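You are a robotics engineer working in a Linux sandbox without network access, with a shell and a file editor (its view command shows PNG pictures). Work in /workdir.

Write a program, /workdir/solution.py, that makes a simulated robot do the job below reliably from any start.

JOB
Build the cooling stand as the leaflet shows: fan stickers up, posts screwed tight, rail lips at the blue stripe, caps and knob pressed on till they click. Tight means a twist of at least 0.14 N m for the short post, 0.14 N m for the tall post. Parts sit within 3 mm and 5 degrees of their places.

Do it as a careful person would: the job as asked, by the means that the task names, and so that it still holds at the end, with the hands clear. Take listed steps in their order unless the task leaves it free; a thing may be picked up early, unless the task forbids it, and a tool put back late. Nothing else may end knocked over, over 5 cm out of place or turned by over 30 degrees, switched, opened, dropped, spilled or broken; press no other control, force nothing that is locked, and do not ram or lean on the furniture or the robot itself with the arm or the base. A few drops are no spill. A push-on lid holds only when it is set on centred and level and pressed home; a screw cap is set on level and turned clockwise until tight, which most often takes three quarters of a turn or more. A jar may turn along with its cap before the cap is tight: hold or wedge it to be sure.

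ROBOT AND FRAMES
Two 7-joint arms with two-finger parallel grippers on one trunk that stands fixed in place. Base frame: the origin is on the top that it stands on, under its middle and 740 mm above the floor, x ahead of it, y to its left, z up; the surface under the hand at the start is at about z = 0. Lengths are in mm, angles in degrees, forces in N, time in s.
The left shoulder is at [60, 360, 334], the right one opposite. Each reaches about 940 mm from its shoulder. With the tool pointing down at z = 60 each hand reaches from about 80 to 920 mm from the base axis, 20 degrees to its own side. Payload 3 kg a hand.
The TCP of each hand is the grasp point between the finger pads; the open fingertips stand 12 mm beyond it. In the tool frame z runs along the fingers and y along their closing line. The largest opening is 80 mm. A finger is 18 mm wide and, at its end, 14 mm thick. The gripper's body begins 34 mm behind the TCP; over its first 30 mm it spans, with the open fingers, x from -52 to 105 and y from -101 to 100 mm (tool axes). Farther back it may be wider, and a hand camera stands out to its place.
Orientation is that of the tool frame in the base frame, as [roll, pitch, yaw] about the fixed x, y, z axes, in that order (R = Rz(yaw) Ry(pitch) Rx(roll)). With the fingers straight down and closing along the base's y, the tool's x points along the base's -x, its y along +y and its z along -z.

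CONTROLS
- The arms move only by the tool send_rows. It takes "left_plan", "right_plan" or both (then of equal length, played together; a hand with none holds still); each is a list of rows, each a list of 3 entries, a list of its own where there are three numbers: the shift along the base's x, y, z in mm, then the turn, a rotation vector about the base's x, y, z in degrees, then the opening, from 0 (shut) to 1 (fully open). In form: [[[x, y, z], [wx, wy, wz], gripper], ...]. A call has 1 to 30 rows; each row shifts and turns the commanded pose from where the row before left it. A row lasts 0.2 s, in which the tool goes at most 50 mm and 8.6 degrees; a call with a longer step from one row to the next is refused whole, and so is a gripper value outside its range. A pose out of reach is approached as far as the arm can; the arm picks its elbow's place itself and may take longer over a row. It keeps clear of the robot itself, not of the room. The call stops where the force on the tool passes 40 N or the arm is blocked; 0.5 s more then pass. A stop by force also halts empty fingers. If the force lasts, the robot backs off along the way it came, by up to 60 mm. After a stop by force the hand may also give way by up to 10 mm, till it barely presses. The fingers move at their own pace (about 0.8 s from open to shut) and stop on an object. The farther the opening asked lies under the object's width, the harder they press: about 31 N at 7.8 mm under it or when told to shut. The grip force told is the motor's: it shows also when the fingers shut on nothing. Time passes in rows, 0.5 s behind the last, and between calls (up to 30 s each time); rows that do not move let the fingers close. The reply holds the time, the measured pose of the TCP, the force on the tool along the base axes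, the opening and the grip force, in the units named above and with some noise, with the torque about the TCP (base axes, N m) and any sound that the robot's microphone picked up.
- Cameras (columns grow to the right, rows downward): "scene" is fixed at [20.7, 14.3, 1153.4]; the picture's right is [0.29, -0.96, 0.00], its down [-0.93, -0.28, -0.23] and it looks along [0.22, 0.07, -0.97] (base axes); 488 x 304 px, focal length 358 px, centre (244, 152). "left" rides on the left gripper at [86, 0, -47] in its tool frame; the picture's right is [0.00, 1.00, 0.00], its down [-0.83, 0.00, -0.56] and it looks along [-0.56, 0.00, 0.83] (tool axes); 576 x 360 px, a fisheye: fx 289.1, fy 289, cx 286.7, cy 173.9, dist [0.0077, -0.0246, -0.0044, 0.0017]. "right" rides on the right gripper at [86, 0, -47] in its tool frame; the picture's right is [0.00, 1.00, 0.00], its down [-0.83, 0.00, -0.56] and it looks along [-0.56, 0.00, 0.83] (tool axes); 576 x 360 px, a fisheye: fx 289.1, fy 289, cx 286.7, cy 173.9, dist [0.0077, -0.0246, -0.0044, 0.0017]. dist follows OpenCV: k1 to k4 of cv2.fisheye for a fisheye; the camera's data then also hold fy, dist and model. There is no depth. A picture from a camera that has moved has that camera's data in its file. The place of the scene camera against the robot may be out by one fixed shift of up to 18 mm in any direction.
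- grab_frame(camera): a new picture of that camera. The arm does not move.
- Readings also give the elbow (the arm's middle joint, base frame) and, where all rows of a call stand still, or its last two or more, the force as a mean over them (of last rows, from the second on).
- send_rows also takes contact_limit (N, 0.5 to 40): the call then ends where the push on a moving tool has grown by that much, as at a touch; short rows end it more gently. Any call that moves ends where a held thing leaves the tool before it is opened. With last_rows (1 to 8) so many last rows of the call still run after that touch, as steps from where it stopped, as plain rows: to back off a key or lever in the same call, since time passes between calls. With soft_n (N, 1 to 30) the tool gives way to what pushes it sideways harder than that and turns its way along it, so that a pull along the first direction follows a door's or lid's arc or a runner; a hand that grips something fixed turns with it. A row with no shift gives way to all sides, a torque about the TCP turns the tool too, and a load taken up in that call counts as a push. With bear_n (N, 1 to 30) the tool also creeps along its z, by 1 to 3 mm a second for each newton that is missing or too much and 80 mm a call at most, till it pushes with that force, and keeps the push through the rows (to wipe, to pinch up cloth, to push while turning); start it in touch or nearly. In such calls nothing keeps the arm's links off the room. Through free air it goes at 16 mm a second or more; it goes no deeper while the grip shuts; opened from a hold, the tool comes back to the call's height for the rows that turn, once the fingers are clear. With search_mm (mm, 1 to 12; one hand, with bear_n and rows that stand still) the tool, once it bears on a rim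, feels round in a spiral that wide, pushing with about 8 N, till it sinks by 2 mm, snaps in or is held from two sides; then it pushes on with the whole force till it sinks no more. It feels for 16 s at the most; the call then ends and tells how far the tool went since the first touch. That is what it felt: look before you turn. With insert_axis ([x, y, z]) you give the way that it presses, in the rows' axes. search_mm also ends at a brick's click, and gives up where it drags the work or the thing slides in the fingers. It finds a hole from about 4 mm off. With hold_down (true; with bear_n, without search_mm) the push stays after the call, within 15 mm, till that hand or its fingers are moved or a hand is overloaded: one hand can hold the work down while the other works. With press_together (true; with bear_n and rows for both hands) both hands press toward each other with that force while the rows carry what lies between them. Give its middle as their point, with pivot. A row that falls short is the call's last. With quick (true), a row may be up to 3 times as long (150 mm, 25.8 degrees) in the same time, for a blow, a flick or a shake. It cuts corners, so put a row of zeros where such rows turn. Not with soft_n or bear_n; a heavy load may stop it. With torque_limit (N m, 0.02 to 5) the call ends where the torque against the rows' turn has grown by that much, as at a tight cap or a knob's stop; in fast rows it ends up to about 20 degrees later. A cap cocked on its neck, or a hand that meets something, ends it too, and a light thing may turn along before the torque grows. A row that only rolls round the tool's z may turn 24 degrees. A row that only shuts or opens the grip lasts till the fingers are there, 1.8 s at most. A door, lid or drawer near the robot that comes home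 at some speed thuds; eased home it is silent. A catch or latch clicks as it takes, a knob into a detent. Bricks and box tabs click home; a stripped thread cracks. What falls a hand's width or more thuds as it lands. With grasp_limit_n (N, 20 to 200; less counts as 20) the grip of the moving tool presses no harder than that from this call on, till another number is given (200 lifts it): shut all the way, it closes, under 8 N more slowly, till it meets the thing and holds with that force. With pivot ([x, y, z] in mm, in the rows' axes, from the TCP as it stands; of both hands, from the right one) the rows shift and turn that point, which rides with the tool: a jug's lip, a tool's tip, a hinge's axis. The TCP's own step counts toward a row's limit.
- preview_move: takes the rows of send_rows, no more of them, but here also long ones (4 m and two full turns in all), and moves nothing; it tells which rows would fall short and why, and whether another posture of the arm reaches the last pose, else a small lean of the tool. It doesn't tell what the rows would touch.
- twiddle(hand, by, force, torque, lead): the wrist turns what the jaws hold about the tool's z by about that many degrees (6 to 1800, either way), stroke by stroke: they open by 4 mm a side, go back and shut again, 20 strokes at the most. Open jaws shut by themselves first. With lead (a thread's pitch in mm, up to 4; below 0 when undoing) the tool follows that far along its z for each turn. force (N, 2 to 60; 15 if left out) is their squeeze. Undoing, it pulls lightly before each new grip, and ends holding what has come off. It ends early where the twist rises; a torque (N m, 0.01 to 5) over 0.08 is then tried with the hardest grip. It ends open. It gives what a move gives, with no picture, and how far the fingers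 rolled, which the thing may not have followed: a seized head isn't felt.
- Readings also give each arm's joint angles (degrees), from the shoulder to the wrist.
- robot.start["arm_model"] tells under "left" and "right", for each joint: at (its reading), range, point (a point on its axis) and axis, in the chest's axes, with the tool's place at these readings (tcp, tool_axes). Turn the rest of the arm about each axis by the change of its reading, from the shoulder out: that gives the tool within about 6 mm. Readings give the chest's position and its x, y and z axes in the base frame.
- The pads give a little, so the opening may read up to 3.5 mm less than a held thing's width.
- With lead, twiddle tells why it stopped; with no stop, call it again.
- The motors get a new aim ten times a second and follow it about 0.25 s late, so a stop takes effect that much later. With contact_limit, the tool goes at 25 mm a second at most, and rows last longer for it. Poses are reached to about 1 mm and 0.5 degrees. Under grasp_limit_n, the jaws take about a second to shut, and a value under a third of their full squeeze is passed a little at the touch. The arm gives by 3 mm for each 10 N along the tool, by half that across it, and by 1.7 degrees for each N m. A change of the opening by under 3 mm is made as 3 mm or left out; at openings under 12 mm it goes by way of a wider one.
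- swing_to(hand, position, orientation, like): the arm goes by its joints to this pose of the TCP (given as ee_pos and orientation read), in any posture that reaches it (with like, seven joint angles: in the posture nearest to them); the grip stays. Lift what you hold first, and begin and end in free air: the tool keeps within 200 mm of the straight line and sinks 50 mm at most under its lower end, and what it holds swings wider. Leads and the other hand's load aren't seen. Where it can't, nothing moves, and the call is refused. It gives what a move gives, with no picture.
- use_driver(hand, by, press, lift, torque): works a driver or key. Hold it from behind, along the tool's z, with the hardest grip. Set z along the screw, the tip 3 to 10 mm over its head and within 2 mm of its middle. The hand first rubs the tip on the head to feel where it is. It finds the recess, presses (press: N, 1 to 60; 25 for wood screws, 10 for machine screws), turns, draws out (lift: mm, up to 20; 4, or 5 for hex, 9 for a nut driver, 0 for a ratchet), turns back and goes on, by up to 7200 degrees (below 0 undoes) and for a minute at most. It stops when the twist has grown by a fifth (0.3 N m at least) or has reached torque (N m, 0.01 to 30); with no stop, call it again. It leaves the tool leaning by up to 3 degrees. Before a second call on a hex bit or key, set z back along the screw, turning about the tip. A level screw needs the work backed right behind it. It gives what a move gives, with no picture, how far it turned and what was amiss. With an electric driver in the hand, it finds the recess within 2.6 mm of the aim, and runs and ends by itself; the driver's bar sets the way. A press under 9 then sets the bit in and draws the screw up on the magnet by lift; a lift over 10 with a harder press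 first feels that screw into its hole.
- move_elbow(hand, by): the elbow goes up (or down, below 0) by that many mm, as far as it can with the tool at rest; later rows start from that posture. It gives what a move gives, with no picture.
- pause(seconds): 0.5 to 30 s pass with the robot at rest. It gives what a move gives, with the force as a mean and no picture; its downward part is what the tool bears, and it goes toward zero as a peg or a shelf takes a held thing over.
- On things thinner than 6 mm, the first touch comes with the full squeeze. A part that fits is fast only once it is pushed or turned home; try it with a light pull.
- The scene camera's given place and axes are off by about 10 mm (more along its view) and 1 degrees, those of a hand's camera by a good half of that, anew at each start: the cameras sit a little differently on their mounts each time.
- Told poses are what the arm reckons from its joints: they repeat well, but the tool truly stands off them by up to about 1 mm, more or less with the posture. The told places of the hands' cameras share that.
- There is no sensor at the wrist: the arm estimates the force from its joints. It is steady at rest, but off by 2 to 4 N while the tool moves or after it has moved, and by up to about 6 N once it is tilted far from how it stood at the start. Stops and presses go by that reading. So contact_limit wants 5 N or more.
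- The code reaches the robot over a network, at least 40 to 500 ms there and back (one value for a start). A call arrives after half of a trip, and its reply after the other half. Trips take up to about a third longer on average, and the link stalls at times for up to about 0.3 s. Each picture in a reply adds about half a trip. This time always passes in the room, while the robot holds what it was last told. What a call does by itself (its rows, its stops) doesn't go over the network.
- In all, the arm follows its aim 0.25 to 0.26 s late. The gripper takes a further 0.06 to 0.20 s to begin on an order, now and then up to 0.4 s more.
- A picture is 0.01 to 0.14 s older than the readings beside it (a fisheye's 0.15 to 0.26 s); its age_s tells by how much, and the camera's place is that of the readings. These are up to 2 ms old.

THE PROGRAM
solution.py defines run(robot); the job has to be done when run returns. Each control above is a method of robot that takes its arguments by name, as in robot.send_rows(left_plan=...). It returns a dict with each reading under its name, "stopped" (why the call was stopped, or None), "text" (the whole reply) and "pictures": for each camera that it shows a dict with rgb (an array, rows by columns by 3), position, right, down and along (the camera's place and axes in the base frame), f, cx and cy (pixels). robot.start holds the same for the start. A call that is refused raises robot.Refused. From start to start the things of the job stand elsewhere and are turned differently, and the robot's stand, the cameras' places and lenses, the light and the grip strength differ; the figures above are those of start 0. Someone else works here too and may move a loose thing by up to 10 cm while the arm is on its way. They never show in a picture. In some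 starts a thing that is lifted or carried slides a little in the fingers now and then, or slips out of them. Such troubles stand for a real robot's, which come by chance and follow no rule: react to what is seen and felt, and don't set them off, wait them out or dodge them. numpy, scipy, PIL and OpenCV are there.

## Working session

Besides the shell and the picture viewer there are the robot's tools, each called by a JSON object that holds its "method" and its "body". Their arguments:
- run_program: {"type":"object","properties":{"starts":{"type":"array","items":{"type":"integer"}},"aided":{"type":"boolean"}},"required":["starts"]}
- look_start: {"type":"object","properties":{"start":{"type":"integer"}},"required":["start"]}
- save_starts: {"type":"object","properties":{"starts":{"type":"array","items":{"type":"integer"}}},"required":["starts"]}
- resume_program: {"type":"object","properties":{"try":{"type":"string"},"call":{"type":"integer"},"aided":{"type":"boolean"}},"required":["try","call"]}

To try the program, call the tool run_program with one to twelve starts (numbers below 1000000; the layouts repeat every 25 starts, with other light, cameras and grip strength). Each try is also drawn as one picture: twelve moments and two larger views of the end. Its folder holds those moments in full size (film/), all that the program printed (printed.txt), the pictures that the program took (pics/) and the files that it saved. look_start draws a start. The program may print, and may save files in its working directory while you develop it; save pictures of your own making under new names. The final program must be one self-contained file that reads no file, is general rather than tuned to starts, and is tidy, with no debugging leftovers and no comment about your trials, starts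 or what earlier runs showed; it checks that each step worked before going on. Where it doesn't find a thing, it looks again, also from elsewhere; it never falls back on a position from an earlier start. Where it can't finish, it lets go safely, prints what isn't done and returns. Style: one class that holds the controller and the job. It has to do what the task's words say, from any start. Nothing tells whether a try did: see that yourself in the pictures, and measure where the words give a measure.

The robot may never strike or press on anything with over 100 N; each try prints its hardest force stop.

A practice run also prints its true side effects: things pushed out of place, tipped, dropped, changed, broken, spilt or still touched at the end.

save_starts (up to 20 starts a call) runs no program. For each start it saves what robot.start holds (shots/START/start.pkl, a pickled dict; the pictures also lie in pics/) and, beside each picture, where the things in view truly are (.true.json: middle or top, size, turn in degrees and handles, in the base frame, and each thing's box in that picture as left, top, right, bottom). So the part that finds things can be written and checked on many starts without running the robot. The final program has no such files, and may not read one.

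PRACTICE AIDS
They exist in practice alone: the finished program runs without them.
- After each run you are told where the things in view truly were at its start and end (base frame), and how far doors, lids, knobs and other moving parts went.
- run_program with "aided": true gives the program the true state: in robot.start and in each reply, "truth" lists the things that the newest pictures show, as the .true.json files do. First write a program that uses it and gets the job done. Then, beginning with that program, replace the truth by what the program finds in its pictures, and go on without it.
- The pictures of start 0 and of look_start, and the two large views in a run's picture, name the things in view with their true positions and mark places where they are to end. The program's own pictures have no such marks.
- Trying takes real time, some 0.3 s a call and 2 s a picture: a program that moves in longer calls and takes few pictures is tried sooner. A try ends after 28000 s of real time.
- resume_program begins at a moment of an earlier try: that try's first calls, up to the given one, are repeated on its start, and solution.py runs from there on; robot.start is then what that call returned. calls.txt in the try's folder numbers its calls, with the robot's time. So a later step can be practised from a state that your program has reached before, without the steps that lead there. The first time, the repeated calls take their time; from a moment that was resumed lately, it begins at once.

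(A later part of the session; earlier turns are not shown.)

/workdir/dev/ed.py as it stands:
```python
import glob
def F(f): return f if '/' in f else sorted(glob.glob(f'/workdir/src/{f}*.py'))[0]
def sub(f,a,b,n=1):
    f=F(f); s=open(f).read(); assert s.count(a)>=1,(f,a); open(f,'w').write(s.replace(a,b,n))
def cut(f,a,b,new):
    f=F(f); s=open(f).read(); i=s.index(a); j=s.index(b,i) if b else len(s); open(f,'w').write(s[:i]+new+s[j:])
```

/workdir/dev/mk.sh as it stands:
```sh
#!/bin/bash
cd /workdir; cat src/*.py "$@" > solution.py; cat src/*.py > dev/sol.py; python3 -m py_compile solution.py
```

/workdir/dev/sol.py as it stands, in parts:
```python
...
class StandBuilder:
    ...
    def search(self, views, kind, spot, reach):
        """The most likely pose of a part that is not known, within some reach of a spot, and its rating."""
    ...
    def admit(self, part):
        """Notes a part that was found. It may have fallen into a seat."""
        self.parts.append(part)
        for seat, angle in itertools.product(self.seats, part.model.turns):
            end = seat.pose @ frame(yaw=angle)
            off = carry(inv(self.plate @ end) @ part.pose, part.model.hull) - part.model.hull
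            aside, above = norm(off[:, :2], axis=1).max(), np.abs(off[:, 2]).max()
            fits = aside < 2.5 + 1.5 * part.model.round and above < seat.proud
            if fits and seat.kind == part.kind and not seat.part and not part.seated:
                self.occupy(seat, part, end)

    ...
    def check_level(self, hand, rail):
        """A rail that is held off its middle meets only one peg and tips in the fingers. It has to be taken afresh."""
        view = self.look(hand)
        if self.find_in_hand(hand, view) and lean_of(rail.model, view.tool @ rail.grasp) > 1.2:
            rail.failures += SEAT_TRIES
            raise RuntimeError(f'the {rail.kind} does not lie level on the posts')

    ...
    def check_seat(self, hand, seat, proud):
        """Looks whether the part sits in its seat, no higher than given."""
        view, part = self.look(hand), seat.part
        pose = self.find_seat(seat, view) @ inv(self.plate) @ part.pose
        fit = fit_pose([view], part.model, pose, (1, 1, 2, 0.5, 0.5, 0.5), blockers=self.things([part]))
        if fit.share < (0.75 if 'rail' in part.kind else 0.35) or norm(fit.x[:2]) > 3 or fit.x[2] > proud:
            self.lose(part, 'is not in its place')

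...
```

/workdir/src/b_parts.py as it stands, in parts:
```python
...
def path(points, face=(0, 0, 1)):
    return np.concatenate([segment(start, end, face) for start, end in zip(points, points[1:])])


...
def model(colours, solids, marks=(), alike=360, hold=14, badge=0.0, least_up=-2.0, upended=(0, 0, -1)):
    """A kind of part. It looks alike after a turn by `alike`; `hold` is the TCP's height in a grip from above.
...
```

View /workdir/m.png

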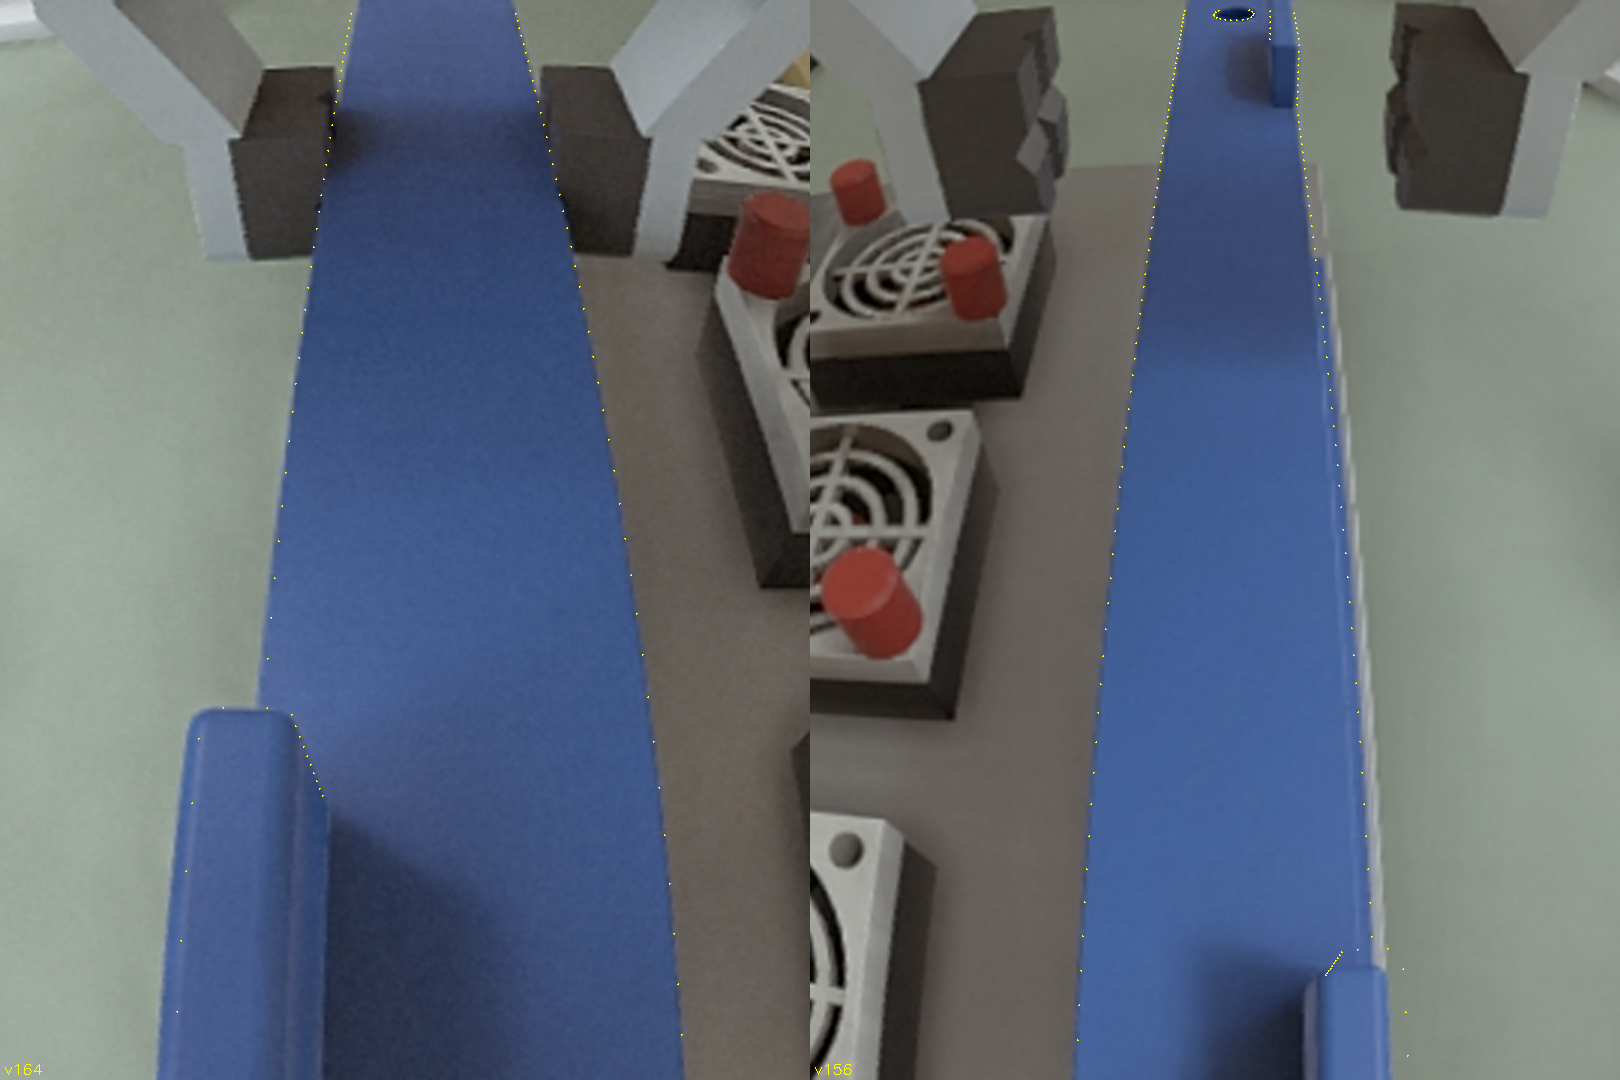

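```bash
cd /workdir && python - <<'E'
import sys; sys.path.insert(0,'dev')
from ed import *
sub('g_h',"view.tool @ rail.grasp) > 1.2:","view.tool @ rail.grasp) > 2.2:")
sub('g_h',"""        if fit.share < (0.75 if 'rail' in part.kind else 0.35) or norm(fit.x[:2]) > 3 or fit.x[2] > proud:""",
"""        if fit.share < (0.55 if 'rail' in part.kind else 0.35) or norm(fit.x[:2]) > 3 or not -3 < fit.x[2] < proud:""")
sub('e_s',"""            aside, above = norm(off[:, :2], axis=1).max(), np.abs(off[:, 2]).max()
            fits = aside < 2.5 + 1.5 * part.model.round and above < seat.proud
""","""            fits = norm(off[:, :2], axis=1).max() < 4 and np.abs(off[:, 2]).max() < seat.proud
""")
E
bash dev/mk.sh
python - <<'E'
import glob,re
for f in sorted(glob.glob('/workdir/runs/03[2-8]*/debug.log')):
    last=''
    for l in open(f):
        if l.startswith(('MOVE','ONWARD')): last=' '.join(l.split()[2:5])
        if 'passed its limit' in l: print(f.split('/')[3],last,'|',l[:l.find('->')][:95],re.search(r'limit at \d+ N',l)[0],re.search(r'q\[.*?\]',l)[0])
E
grep -h -B2 "did not reach its posture" runs/033_start43/debug.log | cut -c1-420
```

```text
032_start26 seat_part cap at |   #392 send_rows right_=(8, [0.0, 0.0, 0.0], [0.0, 0.0, 0.0], 0.0) bear_n=24 insert=[0, 0, -1]  limit at 40 N q[59, 17, 11, 146, -10, 17, 26]
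032_start30 seat_part lipped rail |   #1150 send_rows left_p=(11, [-0.4, 0.1, -11.9], [-0.4, 0.1, 0.2], 0.0) contac=10  limit at 40 N q[12, -1, 33, 170, 3, 10, -129]
032_start31 seat_part fan at |   #91 send_rows left_p=(1, [0.0, 0.0, 0.0], [0.0, 0.0, 0.0], 0.75)  limit at 40 N q[47, 11, 0, 167, -2, 2, 48]
032_start37 seat_part fan at |   #62 send_rows left_p=(16, [0.1, 0.3, -57.0], [0.0, -0.1, -0.0], 0.75) contac=10  limit at 40 N q[-51, 17, 1, 160, 0, 3, -113]
032_start37 seat_part cap at |   #539 send_rows right_=(8, [0.0, 0.0, 0.0], [0.0, 0.0, 0.0], 0.0) bear_n=30 insert=[0, 0, -1]  limit at 44 N q[45, 28, 34, 135, -36, 25, -102]
033_start43 seat_part fan at |   #105 send_rows right_=(27, [-0.3, 0.0, -33.0], [-0.1, 0.3, 0.0], 0.0) contac=10  limit at 40 N q[45, 20, 8, 148, -13, 13, 66]
033_start98 seat_part tall post |   #1312 swing_to hand=right positi=[94, 70, 145] orient=[180, 0, 101] like=[-5, 27, 85, 147, -4 limit at 48 N q[-8, 18, 73, 148, -40, 41, -160]
035_start68 seat_part fan at |   #110 send_rows right_=(1, [0.0, 0.0, 0.0], [0.0, 0.0, 0.0], 0.75)  limit at 40 N q[44, 20, 10, 148, -14, 13, -23]
038_start31 seat_part tall post |   #638 send_rows right_=(12, [0.4, 0.1, -13.2], [-0.1, 0.2, -0.0], 0.0) contac=10  limit at 40 N q[75, 7, -28, 158, 17, 14, -193]
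  #407 swing_to hand=left positi=[320, 430, 669] orient=[-180, 25, -165] like=[-15, -55, 0, 120, 0, 90, 0] -> t663.3 [319.8, 428.9, 669.6] [180.0, 25.1, -164.9] F[2.6, -1.2, -0.3] T-0.01 w30.2 g0.0 q[-14, -55, 0, 120, 0, 90, 0] 
  #408 swing_to hand=right positi=[474, -246, 642] orient=[137, 84, -169] like=[36, -51, -20, 142, 70, 30, -83] -> t667.0 [474.2, -245.8, 641.2] [137.4, 83.5, -169.0] F[-2.1, 1.9, -2.0] T-0.48 w34.7 g0.1 q[-1, -46, 0, 141, 88, 54, -88] 
TROUBLE #408 v49 the right arm did not reach its posture
```

```bash
cd /workdir && awk 'length>120' solution.py; diff dev/final_v2.py solution.py; cp solution.py dev/final_v3.py; md5sum solution.py
```

```text
1572,1573c1572
<             aside, above = norm(off[:, :2], axis=1).max(), np.abs(off[:, 2]).max()
<             fits = aside < 2.5 + 1.5 * part.model.round and above < seat.proud
---
>             fits = norm(off[:, :2], axis=1).max() < 4 and np.abs(off[:, 2]).max() < seat.proud
1997c1996
<         if self.find_in_hand(hand, view) and lean_of(rail.model, view.tool @ rail.grasp) > 1.2:
---
>         if self.find_in_hand(hand, view) and lean_of(rail.model, view.tool @ rail.grasp) > 2.2:
2010c2009
<         if fit.share < (0.75 if 'rail' in part.kind else 0.35) or norm(fit.x[:2]) > 3 or fit.x[2] > proud:
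---
>         if fit.share < (0.55 if 'rail' in part.kind else 0.35) or norm(fit.x[:2]) > 3 or not -3 < fit.x[2] < proud:
9b07123ac5ff4fc156d98fe5035f726a  solution.py
```

{"method": "run_program", "body": {"starts": [500,501,503,506,512,516,522,524]}}

```text
start 500: the program ran to its end; ended at 2113 s after 1232 calls; force stops 0; side effects: none; picture: runs/040_start500/film.png
truly, at the start (base frame, mm): cooler plate middle [222.0, 151.0, 27.0], turned -176.0 degrees; small fan middle [241.0, 335.0, 8.0], turned 141.0 degrees; fan guard middle [361.0, 360.0, 16.0], turned -89.0 degrees; small fan middle [281.0, 421.0, 8.0], turned 124.0 degrees; fan guard middle [362.0, 445.0, 16.0], turned -95.0 degrees; small fan middle [359.0, 669.0, 8.0], turned -126.0 degrees; fan guard middle [360.0, 532.0, 16.0], turned -82.0 degrees; lipped rail middle [449.0, 407.0, 14.0], turned -83.0 degrees; plain rail middle [481.0, -146.0, 7.0], turned -96.0 degrees; pin cap middle [235.0, -114.0, 7.0], turned 127.0 degrees; pin cap middle [279.0, -228.0, 7.0], turned -35.0 degrees; short post middle [400.0, -71.0, 13.0], turned -160.0 degrees; short post middle [294.0, -68.0, 13.0], turned 64.0 degrees; tall post middle [393.0, -242.0, 13.0], turned -56.0 degrees; tall post middle [340.0, -363.0, 13.0], turned -84.0 degrees; speed knob middle [407.0, 40.0, 8.0], turned 162.0 degrees
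truly, at the end (base frame, mm): cooler plate middle [222.0, 145.0, 27.0], turned -177.0 degrees; small fan middle [298.0, 149.0, 32.0], turned 94.0 degrees; fan guard middle [298.0, 149.0, 43.0], turned -87.0 degrees; small fan middle [223.0, 145.0, 32.0], turned 93.0 degrees; fan guard middle [223.0, 145.0, 43.0], turned -87.0 degrees; small fan middle [147.0, 140.0, 32.0], turned -86.0 degrees; fan guard middle [148.0, 140.0, 43.0], turned -86.0 degrees; lipped rail middle [218.0, 216.0, 80.0], turned -177.0 degrees; plain rail middle [226.0, 72.0, 97.0], turned 3.0 degrees; pin cap middle [316.0, 170.0, 54.0], turned 106.0 degrees; pin cap middle [241.0, 166.0, 54.0], turned 179.0 degrees; pin cap middle [204.0, 123.0, 54.0], turned 9.0 degrees; pin cap middle [278.0, 128.0, 54.0], turned -105.0 degrees; pin cap middle [166.0, 161.0, 54.0], turned -24.0 degrees; pin cap middle [129.0, 119.0, 54.0], turned -108.0 degrees; short post middle [346.0, 224.0, 50.0], turned -46.0 degrees
the guard slipped out of the right hand
the short post bears a twist of 0.34 N m after 4.1 turns
the short post bears a twist of 0.24 N m after 3.9 turns
the tall post bears a twist of 0.23 N m after 3.9 turns
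the tall post is no longer where it was
the tall post bears a twist of 0.26 N m after 3.9 turns
The stand is built.

start 501: the program ran to its end; ended at 2549 s after 1251 calls; force stops 0; side effects: none; picture: runs/040_start501/film.png
truly, at the start (base frame, mm): cooler plate middle [256.0, 40.0, 27.0], turned 173.0 degrees; small fan middle [158.0, 265.0, 8.0], turned 60.0 degrees; fan guard middle [360.0, 270.0, 16.0], turned -90.0 degrees; small fan middle [278.0, 383.0, 8.0], turned -47.0 degrees; fan guard middle [359.0, 368.0, 16.0], turned -88.0 degrees; fan guard middle [360.0, 440.0, 16.0], turned -90.0 degrees; lipped rail middle [528.0, 346.0, 14.0], turned -112.0 degrees; plain rail middle [440.0, -275.0, 7.0], turned -90.0 degrees; pin cap middle [290.0, -216.0, 7.0], turned -32.0 degrees; pin cap middle [325.0, -433.0, 7.0], turned 15.0 degrees; short post middle [354.0, -201.0, 13.0], turned -90.0 degrees; short post middle [291.0, -150.0, 26.0], turned -76.0 degrees; tall post middle [357.0, -330.0, 13.0], turned 177.0 degrees; tall post middle [225.0, -411.0, 13.0], turned -11.0 degrees; speed knob middle [365.0, -113.0, 8.0], turned -103.0 degrees; leaflet middle [582.0, -36.0, 133.0], turned -91.0 degrees
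truly, at the end (base frame, mm): cooler plate middle [250.0, 35.0, 27.0], turned 172.0 degrees; small fan middle [176.0, 45.0, 32.0], turned 172.0 degrees; fan guard middle [324.0, 25.0, 43.0], turned -98.0 degrees; small fan middle [325.0, 25.0, 32.0], turned -98.0 degrees; fan guard middle [250.0, 35.0, 43.0], turned -98.0 degrees; small fan middle [250.0, 35.0, 32.0], turned 82.0 degrees; fan guard middle [176.0, 45.0, 43.0], turned 172.0 degrees; lipped rail middle [260.0, 106.0, 80.0], turned 172.0 degrees; plain rail middle [241.0, -37.0, 97.0], turned 172.0 degrees; pin cap middle [273.0, 52.0, 54.0], turned -109.0 degrees; pin cap middle [347.0, 42.0, 54.0], turned -10.0 degrees; pin cap middle [228.0, 18.0, 54.0], turned 9.0 degrees; pin cap middle [302.0, 8.0, 54.0], turned 115.0 degrees; pin cap middle [153.0, 28.0, 54.0], turned -95.0 degrees; pin cap middle [198.0, 62.0, 54.0], turned -38.0 degrees; short post middle [133.0, 123.0, 50.0], turned 4.0 degrees
the fan would not go onto its place
the short post bears a twist of 0.33 N m after 3.9 turns
the short post bears a twist of 0.25 N m after 3.9 turns
the tall post slipped out of the left hand
the tall post bears a twist of 0.19 N m after 4.0 turns
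the tall post bears a twist of 0.23 N m after 3.9 turns
The stand is built.

start 503: the program ran to its end; ended at 2563 s after 1461 calls; force stops 0; side effects: none; picture: runs/040_start503/film.png
truly, at the start (base frame, mm): cooler plate middle [297.0, 13.0, 27.0], turned -86.0 degrees; small fan middle [111.0, 140.0, 8.0], turned -91.0 degrees; fan guard middle [360.0, 220.0, 16.0], turned -90.0 degrees; small fan middle [239.0, 269.0, 8.0], turned -4.0 degrees; fan guard middle [362.0, 316.0, 16.0], turned -91.0 degrees; small fan middle [270.0, 449.0, 8.0], turned -28.0 degrees; fan guard middle [360.0, 390.0, 16.0], turned -90.0 degrees; lipped rail middle [467.0, 330.0, 14.0], turned -93.0 degrees; plain rail middle [475.0, -251.0, 7.0], turned -88.0 degrees; pin cap middle [330.0, -252.0, 7.0], turned 115.0 degrees; short post middle [270.0, -201.0, 13.0], turned -36.0 degrees; short post middle [311.0, -333.0, 13.0], turned -127.0 degrees; tall post middle [249.0, -396.0, 13.0], turned 89.0 degrees; tall post middle [368.0, -450.0, 13.0], turned -95.0 degrees; speed knob middle [421.0, -174.0, 8.0], turned 28.0 degrees; leaflet middle [637.0, 5.0, 133.0], turned -88.0 degrees
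truly, at the end (base frame, mm): cooler plate middle [295.0, 11.0, 27.0], turned -87.0 degrees; small fan middle [291.0, 86.0, 32.0], turned -87.0 degrees; fan guard middle [291.0, 86.0, 43.0], turned -87.0 degrees; small fan middle [296.0, 12.0, 32.0], turned 3.0 degrees; fan guard middle [296.0, 11.0, 43.0], turned -87.0 degrees; small fan middle [299.0, -64.0, 32.0], turned 3.0 degrees; fan guard middle [299.0, -64.0, 43.0], turned -177.0 degrees; lipped rail middle [224.0, 8.0, 80.0], turned -87.0 degrees; plain rail middle [368.0, 15.0, 97.0], turned -87.0 degrees; pin cap middle [274.0, 30.0, 54.0], turned 93.0 degrees; pin cap middle [270.0, 105.0, 54.0], turned -47.0 degrees; pin cap middle [316.0, -8.0, 54.0], turned -145.0 degrees; pin cap middle [312.0, 67.0, 54.0], turned 132.0 degrees; pin cap middle [278.0, -45.0, 54.0], turned 50.0 degrees; pin cap middle [320.0, -83.0, 54.0], turned 161.0 degrees; short post middle [217.0, 135.0, 50.0], turned 88.0 degrees
the short post bears a twist of 0.27 N m after 3.9 turns
the short post bears a twist of 0.23 N m after 3.8 turns
the tall post bears a twist of 0.27 N m after 3.9 turns
the tall post bears a twist of 0.25 N m after 3.8 turns
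The stand is built.

start 506: the program ran to its end; ended at 2509 s after 1420 calls; force stops 0; side effects: none; picture: runs/040_start506/film.png
truly, at the start (base frame, mm): cooler plate middle [278.0, 45.0, 27.0], turned -91.0 degrees; small fan middle [177.0, 258.0, 8.0], turned 102.0 degrees; fan guard middle [367.0, 264.0, 16.0], turned -89.0 degrees; small fan middle [184.0, 339.0, 8.0], turned -2.0 degrees; fan guard middle [358.0, 357.0, 16.0], turned -96.0 degrees; small fan middle [293.0, 514.0, 8.0], turned 153.0 degrees; fan guard middle [360.0, 440.0, 16.0], turned -90.0 degrees; lipped rail middle [501.0, 373.0, 14.0], turned 123.0 degrees; plain rail middle [486.0, -260.0, 7.0], turned -91.0 degrees; pin cap middle [266.0, -155.0, 7.0], turned -40.0 degrees; pin cap middle [337.0, -239.0, 7.0], turned -27.0 degrees; pin cap middle [344.0, -153.0, 7.0], turned -63.0 degrees; pin cap middle [285.0, -355.0, 7.0], turned -137.0 degrees; short post middle [444.0, -207.0, 13.0], turned -91.0 degrees; short post middle [413.0, -267.0, 13.0], turned 173.0 degrees; tall post middle [357.0, -347.0, 13.0], turned 146.0 degrees
truly, at the end (base frame, mm): cooler plate middle [278.0, 49.0, 27.0], turned -92.0 degrees; small fan middle [278.0, 49.0, 32.0], turned 88.0 degrees; fan guard middle [281.0, 124.0, 43.0], turned -92.0 degrees; small fan middle [276.0, -26.0, 32.0], turned 89.0 degrees; fan guard middle [279.0, 49.0, 43.0], turned -92.0 degrees; small fan middle [281.0, 124.0, 32.0], turned 178.0 degrees; fan guard middle [277.0, -26.0, 43.0], turned 179.0 degrees; lipped rail middle [207.0, 51.0, 80.0], turned -92.0 degrees; plain rail middle [351.0, 47.0, 97.0], turned -92.0 degrees; pin cap middle [261.0, 144.0, 54.0], turned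 -128.0 degrees; pin cap middle [298.0, 28.0, 54.0], turned -14.0 degrees; pin cap middle [259.0, 69.0, 54.0], turned 65.0 degrees; pin cap middle [300.0, 103.0, 54.0], turned -35.0 degrees; pin cap middle [257.0, -6.0, 54.0], turned -108.0 degrees; pin cap middle [296.0, -47.0, 54.0], turned 166.0 degrees; short post middle [210.0, 179.0, 50.0], turned -91.0 degrees
the guard slipped out of the right hand
the short post bears a twist of 0.30 N m after 3.8 turns
the short post bears a twist of 0.33 N m after 3.9 turns
the tall post bears a twist of 0.34 N m after 3.9 turns
the tall post bears a twist of 0.26 N m after 3.9 turns
the plain rail slipped out of the left hand
The stand is built.

start 512: the program ran to its end; ended at 2813 s after 1530 calls; force stops 0; side effects: none; picture: runs/040_start512/film.png
truly, at the start (base frame, mm): cooler plate middle [209.0, 157.0, 27.0], turned -179.0 degrees; small fan middle [215.0, 335.0, 8.0], turned -73.0 degrees; fan guard middle [359.0, 363.0, 16.0], turned -88.0 degrees; small fan middle [115.0, 508.0, 8.0], turned -24.0 degrees; fan guard middle [365.0, 440.0, 16.0], turned -87.0 degrees; small fan middle [292.0, 638.0, 8.0], turned -153.0 degrees; fan guard middle [362.0, 539.0, 16.0], turned -92.0 degrees; lipped rail middle [537.0, 548.0, 14.0], turned -97.0 degrees; plain rail middle [515.0, -155.0, 7.0], turned 3.0 degrees; pin cap middle [237.0, 35.0, 7.0], turned 153.0 degrees; pin cap middle [222.0, -56.0, 7.0], turned -16.0 degrees; pin cap middle [312.0, -177.0, 7.0], turned 20.0 degrees; pin cap middle [324.0, -262.0, 7.0], turned -149.0 degrees; short post middle [281.0, -49.0, 13.0], turned 81.0 degrees; short post middle [378.0, -84.0, 13.0], turned 86.0 degrees; tall post middle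 [380.0, -258.0, 13.0], turned -54.0 degrees
truly, at the end (base frame, mm): cooler plate middle [207.0, 153.0, 27.0], turned -178.0 degrees; small fan middle [207.0, 154.0, 32.0], turned -178.0 degrees; fan guard middle [282.0, 156.0, 43.0], turned -88.0 degrees; small fan middle [131.0, 151.0, 32.0], turned -88.0 degrees; fan guard middle [206.0, 153.0, 43.0], turned -88.0 degrees; small fan middle [281.0, 156.0, 32.0], turned -88.0 degrees; fan guard middle [132.0, 150.0, 43.0], turned -88.0 degrees; lipped rail middle [204.0, 225.0, 80.0], turned -178.0 degrees; plain rail middle [209.0, 81.0, 97.0], turned 2.0 degrees; pin cap middle [301.0, 176.0, 54.0], turned 155.0 degrees; pin cap middle [112.0, 130.0, 54.0], turned 36.0 degrees; pin cap middle [262.0, 135.0, 54.0], turned -15.0 degrees; pin cap middle [226.0, 174.0, 54.0], turned 149.0 degrees; pin cap middle [187.0, 133.0, 54.0], turned -82.0 degrees; pin cap middle [151.0, 172.0, 54.0], turned 137.0 degrees; short post middle [332.0, 229.0, 50.0], turned -113.0 degrees
the short post is no longer where it was
the short post bears a twist of 0.20 N m after 4.1 turns
the short post bears a twist of 0.33 N m after 4.1 turns
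the tall post bears a twist of 0.20 N m after 3.9 turns
the tall post bears a twist of 0.23 N m after 3.9 turns
The stand is built.

start 516: the program ran to its end; ended at 2077 s after 1207 calls; force stops 0; side effects: none; picture: runs/040_start516/film.png
truly, at the start (base frame, mm): cooler plate middle [195.0, -51.0, 27.0], turned -98.0 degrees; small fan middle [92.0, 205.0, 8.0], turned 171.0 degrees; fan guard middle [360.0, 159.0, 16.0], turned -84.0 degrees; small fan middle [264.0, 176.0, 8.0], turned 43.0 degrees; fan guard middle [360.0, 235.0, 16.0], turned -80.0 degrees; small fan middle [240.0, 352.0, 8.0], turned 9.0 degrees; fan guard middle [356.0, 306.0, 16.0], turned -86.0 degrees; lipped rail middle [573.0, 259.0, 14.0], turned 107.0 degrees; plain rail middle [460.0, -410.0, 7.0], turned -89.0 degrees; pin cap middle [267.0, -259.0, 7.0], turned 155.0 degrees; pin cap middle [302.0, -260.0, 7.0], turned 38.0 degrees; pin cap middle [384.0, -264.0, 7.0], turned -75.0 degrees; pin cap middle [413.0, -379.0, 7.0], turned 146.0 degrees; pin cap middle [208.0, -343.0, 7.0], turned 155.0 degrees; pin cap middle [252.0, -550.0, 7.0], turned -36.0 degrees; short post middle [416.0, -210.0, 26.0], turned -94.0 degrees
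truly, at the end (base frame, mm): cooler plate middle [196.0, -55.0, 27.0], turned -100.0 degrees; small fan middle [183.0, -129.0, 32.0], turned 80.0 degrees; fan guard middle [209.0, 18.0, 43.0], turned -101.0 degrees; small fan middle [208.0, 18.0, 32.0], turned 80.0 degrees; fan guard middle [195.0, -56.0, 43.0], turned -100.0 degrees; small fan middle [195.0, -55.0, 32.0], turned -10.0 degrees; fan guard middle [182.0, -130.0, 43.0], turned 170.0 degrees; lipped rail middle [125.0, -44.0, 80.0], turned -100.0 degrees; plain rail middle [267.0, -67.0, 97.0], turned -100.0 degrees; pin cap middle [193.0, 42.0, 54.0], turned 160.0 degrees; pin cap middle [225.0, -5.0, 54.0], turned 43.0 degrees; pin cap middle [179.0, -32.0, 54.0], turned -85.0 degrees; pin cap middle [212.0, -79.0, 54.0], turned -149.0 degrees; pin cap middle [199.0, -152.0, 54.0], turned 113.0 degrees; pin cap middle [166.0, -106.0, 54.0], turned 74.0 degrees; short post middle [147.0, 83.0, 50.0], turned -8.0 degrees
the fan is not between the fingers
the short post bears a twist of 0.36 N m after 4.0 turns
the short post bears a twist of 0.28 N m after 3.8 turns
the tall post bears a twist of 0.35 N m after 3.9 turns
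the tall post bears a twist of 0.28 N m after 3.8 turns
The stand is built.

start 522: the program ran to its end; ended at 2249 s after 1286 calls; force stops 0; side effects: none; picture: runs/040_start522/film.png
truly, at the start (base frame, mm): cooler plate middle [294.0, 94.0, 27.0], turned -96.0 degrees; small fan middle [205.0, 312.0, 8.0], turned 128.0 degrees; fan guard middle [360.0, 320.0, 16.0], turned -90.0 degrees; small fan middle [294.0, 342.0, 8.0], turned -91.0 degrees; fan guard middle [360.0, 405.0, 16.0], turned -90.0 degrees; small fan middle [289.0, 483.0, 8.0], turned 9.0 degrees; fan guard middle [363.0, 479.0, 16.0], turned -87.0 degrees; lipped rail middle [426.0, 417.0, 14.0], turned -89.0 degrees; plain rail middle [450.0, -240.0, 7.0], turned -86.0 degrees; pin cap middle [254.0, -93.0, 7.0], turned -143.0 degrees; pin cap middle [284.0, -145.0, 7.0], turned -172.0 degrees; pin cap middle [281.0, -208.0, 7.0], turned 20.0 degrees; pin cap middle [258.0, -259.0, 7.0], turned -90.0 degrees; short post middle [375.0, -116.0, 13.0], turned 175.0 degrees; short post middle [357.0, -177.0, 13.0], turned 112.0 degrees; tall post middle [342.0, -261.0, 13.0], turned -50.0 degrees
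truly, at the end (base frame, mm): cooler plate middle [294.0, 97.0, 27.0], turned -96.0 degrees; small fan middle [286.0, 23.0, 32.0], turned -7.0 degrees; fan guard middle [303.0, 172.0, 43.0], turned -96.0 degrees; small fan middle [303.0, 172.0, 32.0], turned -96.0 degrees; fan guard middle [295.0, 98.0, 43.0], turned -97.0 degrees; small fan middle [295.0, 97.0, 32.0], turned 84.0 degrees; fan guard middle [286.0, 22.0, 43.0], turned 173.0 degrees; lipped rail middle [222.0, 106.0, 80.0], turned -96.0 degrees; plain rail middle [366.0, 90.0, 97.0], turned -96.0 degrees; pin cap middle [285.0, 194.0, 54.0], turned -134.0 degrees; pin cap middle [277.0, 119.0, 54.0], turned 105.0 degrees; pin cap middle [320.0, 150.0, 54.0], turned -148.0 degrees; pin cap middle [312.0, 75.0, 54.0], turned 45.0 degrees; pin cap middle [303.0, 1.0, 54.0], turned -133.0 degrees; pin cap middle [268.0, 45.0, 54.0], turned -66.0 degrees; short post middle [237.0, 233.0, 50.0], turned -110.0 degrees
the short post slipped out of the right hand
the right hand cannot come down
the right hand cannot come down
the short post bears a twist of 0.26 N m after 3.9 turns
the short post bears a twist of 0.19 N m after 3.9 turns
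the tall post slipped out of the right hand
the tall post bears a twist of 0.19 N m after 4.0 turns
the tall post bears a twist of 0.21 N m after 3.9 turns
The stand is built.

start 524: the program ran to its end; ended at 2371 s after 1347 calls; force stops 0; side effects: none; picture: runs/040_start524/film.png
truly, at the start (base frame, mm): cooler plate middle [275.0, 120.0, 27.0], turned -95.0 degrees; small fan middle [289.0, 355.0, 8.0], turned -87.0 degrees; fan guard middle [360.0, 320.0, 16.0], turned -90.0 degrees; small fan middle [185.0, 378.0, 8.0], turned 168.0 degrees; fan guard middle [366.0, 394.0, 16.0], turned -91.0 degrees; small fan middle [234.0, 466.0, 8.0], turned -20.0 degrees; fan guard middle [367.0, 490.0, 16.0], turned -91.0 degrees; lipped rail middle [457.0, 416.0, 14.0], turned -103.0 degrees; plain rail middle [475.0, -212.0, 7.0], turned -90.0 degrees; pin cap middle [287.0, -86.0, 7.0], turned -98.0 degrees; pin cap middle [293.0, -159.0, 7.0], turned -177.0 degrees; pin cap middle [346.0, -136.0, 7.0], turned -55.0 degrees; short post middle [393.0, -215.0, 13.0], turned -126.0 degrees; short post middle [173.0, -254.0, 13.0], turned 48.0 degrees; tall post middle [404.0, -304.0, 13.0], turned -147.0 degrees; tall post middle [310.0, -363.0, 13.0], turned 97.0 degrees
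truly, at the end (base frame, mm): cooler plate middle [274.0, 118.0, 27.0], turned -96.0 degrees; small fan middle [282.0, 193.0, 32.0], turned -96.0 degrees; fan guard middle [281.0, 193.0, 43.0], turned -96.0 degrees; small fan middle [267.0, 44.0, 32.0], turned 84.0 degrees; fan guard middle [275.0, 118.0, 43.0], turned 175.0 degrees; small fan middle [275.0, 119.0, 32.0], turned 84.0 degrees; fan guard middle [267.0, 44.0, 43.0], turned 174.0 degrees; lipped rail middle [203.0, 125.0, 80.0], turned -96.0 degrees; plain rail middle [347.0, 112.0, 97.0], turned -96.0 degrees; pin cap middle [264.0, 215.0, 54.0], turned -74.0 degrees; pin cap middle [256.0, 140.0, 54.0], turned -93.0 degrees; pin cap middle [300.0, 171.0, 54.0], turned -31.0 degrees; pin cap middle [292.0, 96.0, 54.0], turned -174.0 degrees; pin cap middle [249.0, 65.0, 54.0], turned -177.0 degrees; pin cap middle [285.0, 22.0, 54.0], turned 12.0 degrees; short post middle [190.0, -2.0, 50.0], turned 41.0 degrees
the fan slipped out of the right hand
the right arm did not reach its posture
the short post bears a twist of 0.21 N m after 3.8 turns
the short post slipped out of the right hand
the short post bears a twist of 0.22 N m after 3.8 turns
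the tall post bears a twist of 0.41 N m after 3.9 turns
the tall post bears a twist of 0.25 N m after 3.9 turns
The stand is built.
```

```bash
cd /workdir && md5sum solution.py dev/final_v3.py && ls && ls -d runs/* 2>/dev/null | tail -20; cat dev/ends.py
```

```text
9b07123ac5ff4fc156d98fe5035f726a  solution.py
9b07123ac5ff4fc156d98fe5035f726a  dev/final_v3.py
__pycache__
debug.log
dev
m.png
m0.png
m1.png
m2.png
pics
runs
shots
solution.py
src
start0
runs/038_start31
runs/038_start316
runs/038_start37
runs/038_start69
runs/039_start403
runs/039_start407
runs/039_start411
runs/039_start415
runs/039_start418
runs/039_start419
runs/039_start420
runs/039_start423
runs/040_start500
runs/040_start501
runs/040_start503
runs/040_start506
runs/040_start512
runs/040_start516
runs/040_start522
runs/040_start524
import sys,glob,cv2,numpy as np
sys.path.insert(0,'/workdir/dev')
from viz import grid
ims=[]
for r in sorted(glob.glob(f'/workdir/runs/{sys.argv[1]}_*')):
    f=sorted(glob.glob(r+'/film/*'))
    im=cv2.imread(f[-1]) if f else cv2.imread(r+'/film.png')
    if im is None: print(r,'no picture'); continue
    if not f: im=cv2.resize(im[400:600,960:],(488,304))
    im=cv2.resize(im,(488,304))[50:250,110:340]; im=cv2.resize(im,None,fx=1.7,fy=1.7,interpolation=cv2.INTER_CUBIC)
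    cv2.putText(im,r.split('_')[-1],(4,16),0,.55,(0,255,255),1); ims.append(im)
cv2.imwrite('/workdir/m.png',grid(ims,4))
```

```bash
cd /workdir && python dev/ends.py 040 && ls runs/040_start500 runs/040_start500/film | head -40
```

```text
runs/040_start500:
calls.txt
film
film.png
pics
printed.txt
solution.py

runs/040_start500/film:
00_0s.png
01_59s.png
02_108s.png
03_212s.png
04_337s.png
05_517s.png
06_710s.png
07_978s.png
08_1205s.png
09_1484s.png
10_1742s.png
11_2113s.png
```

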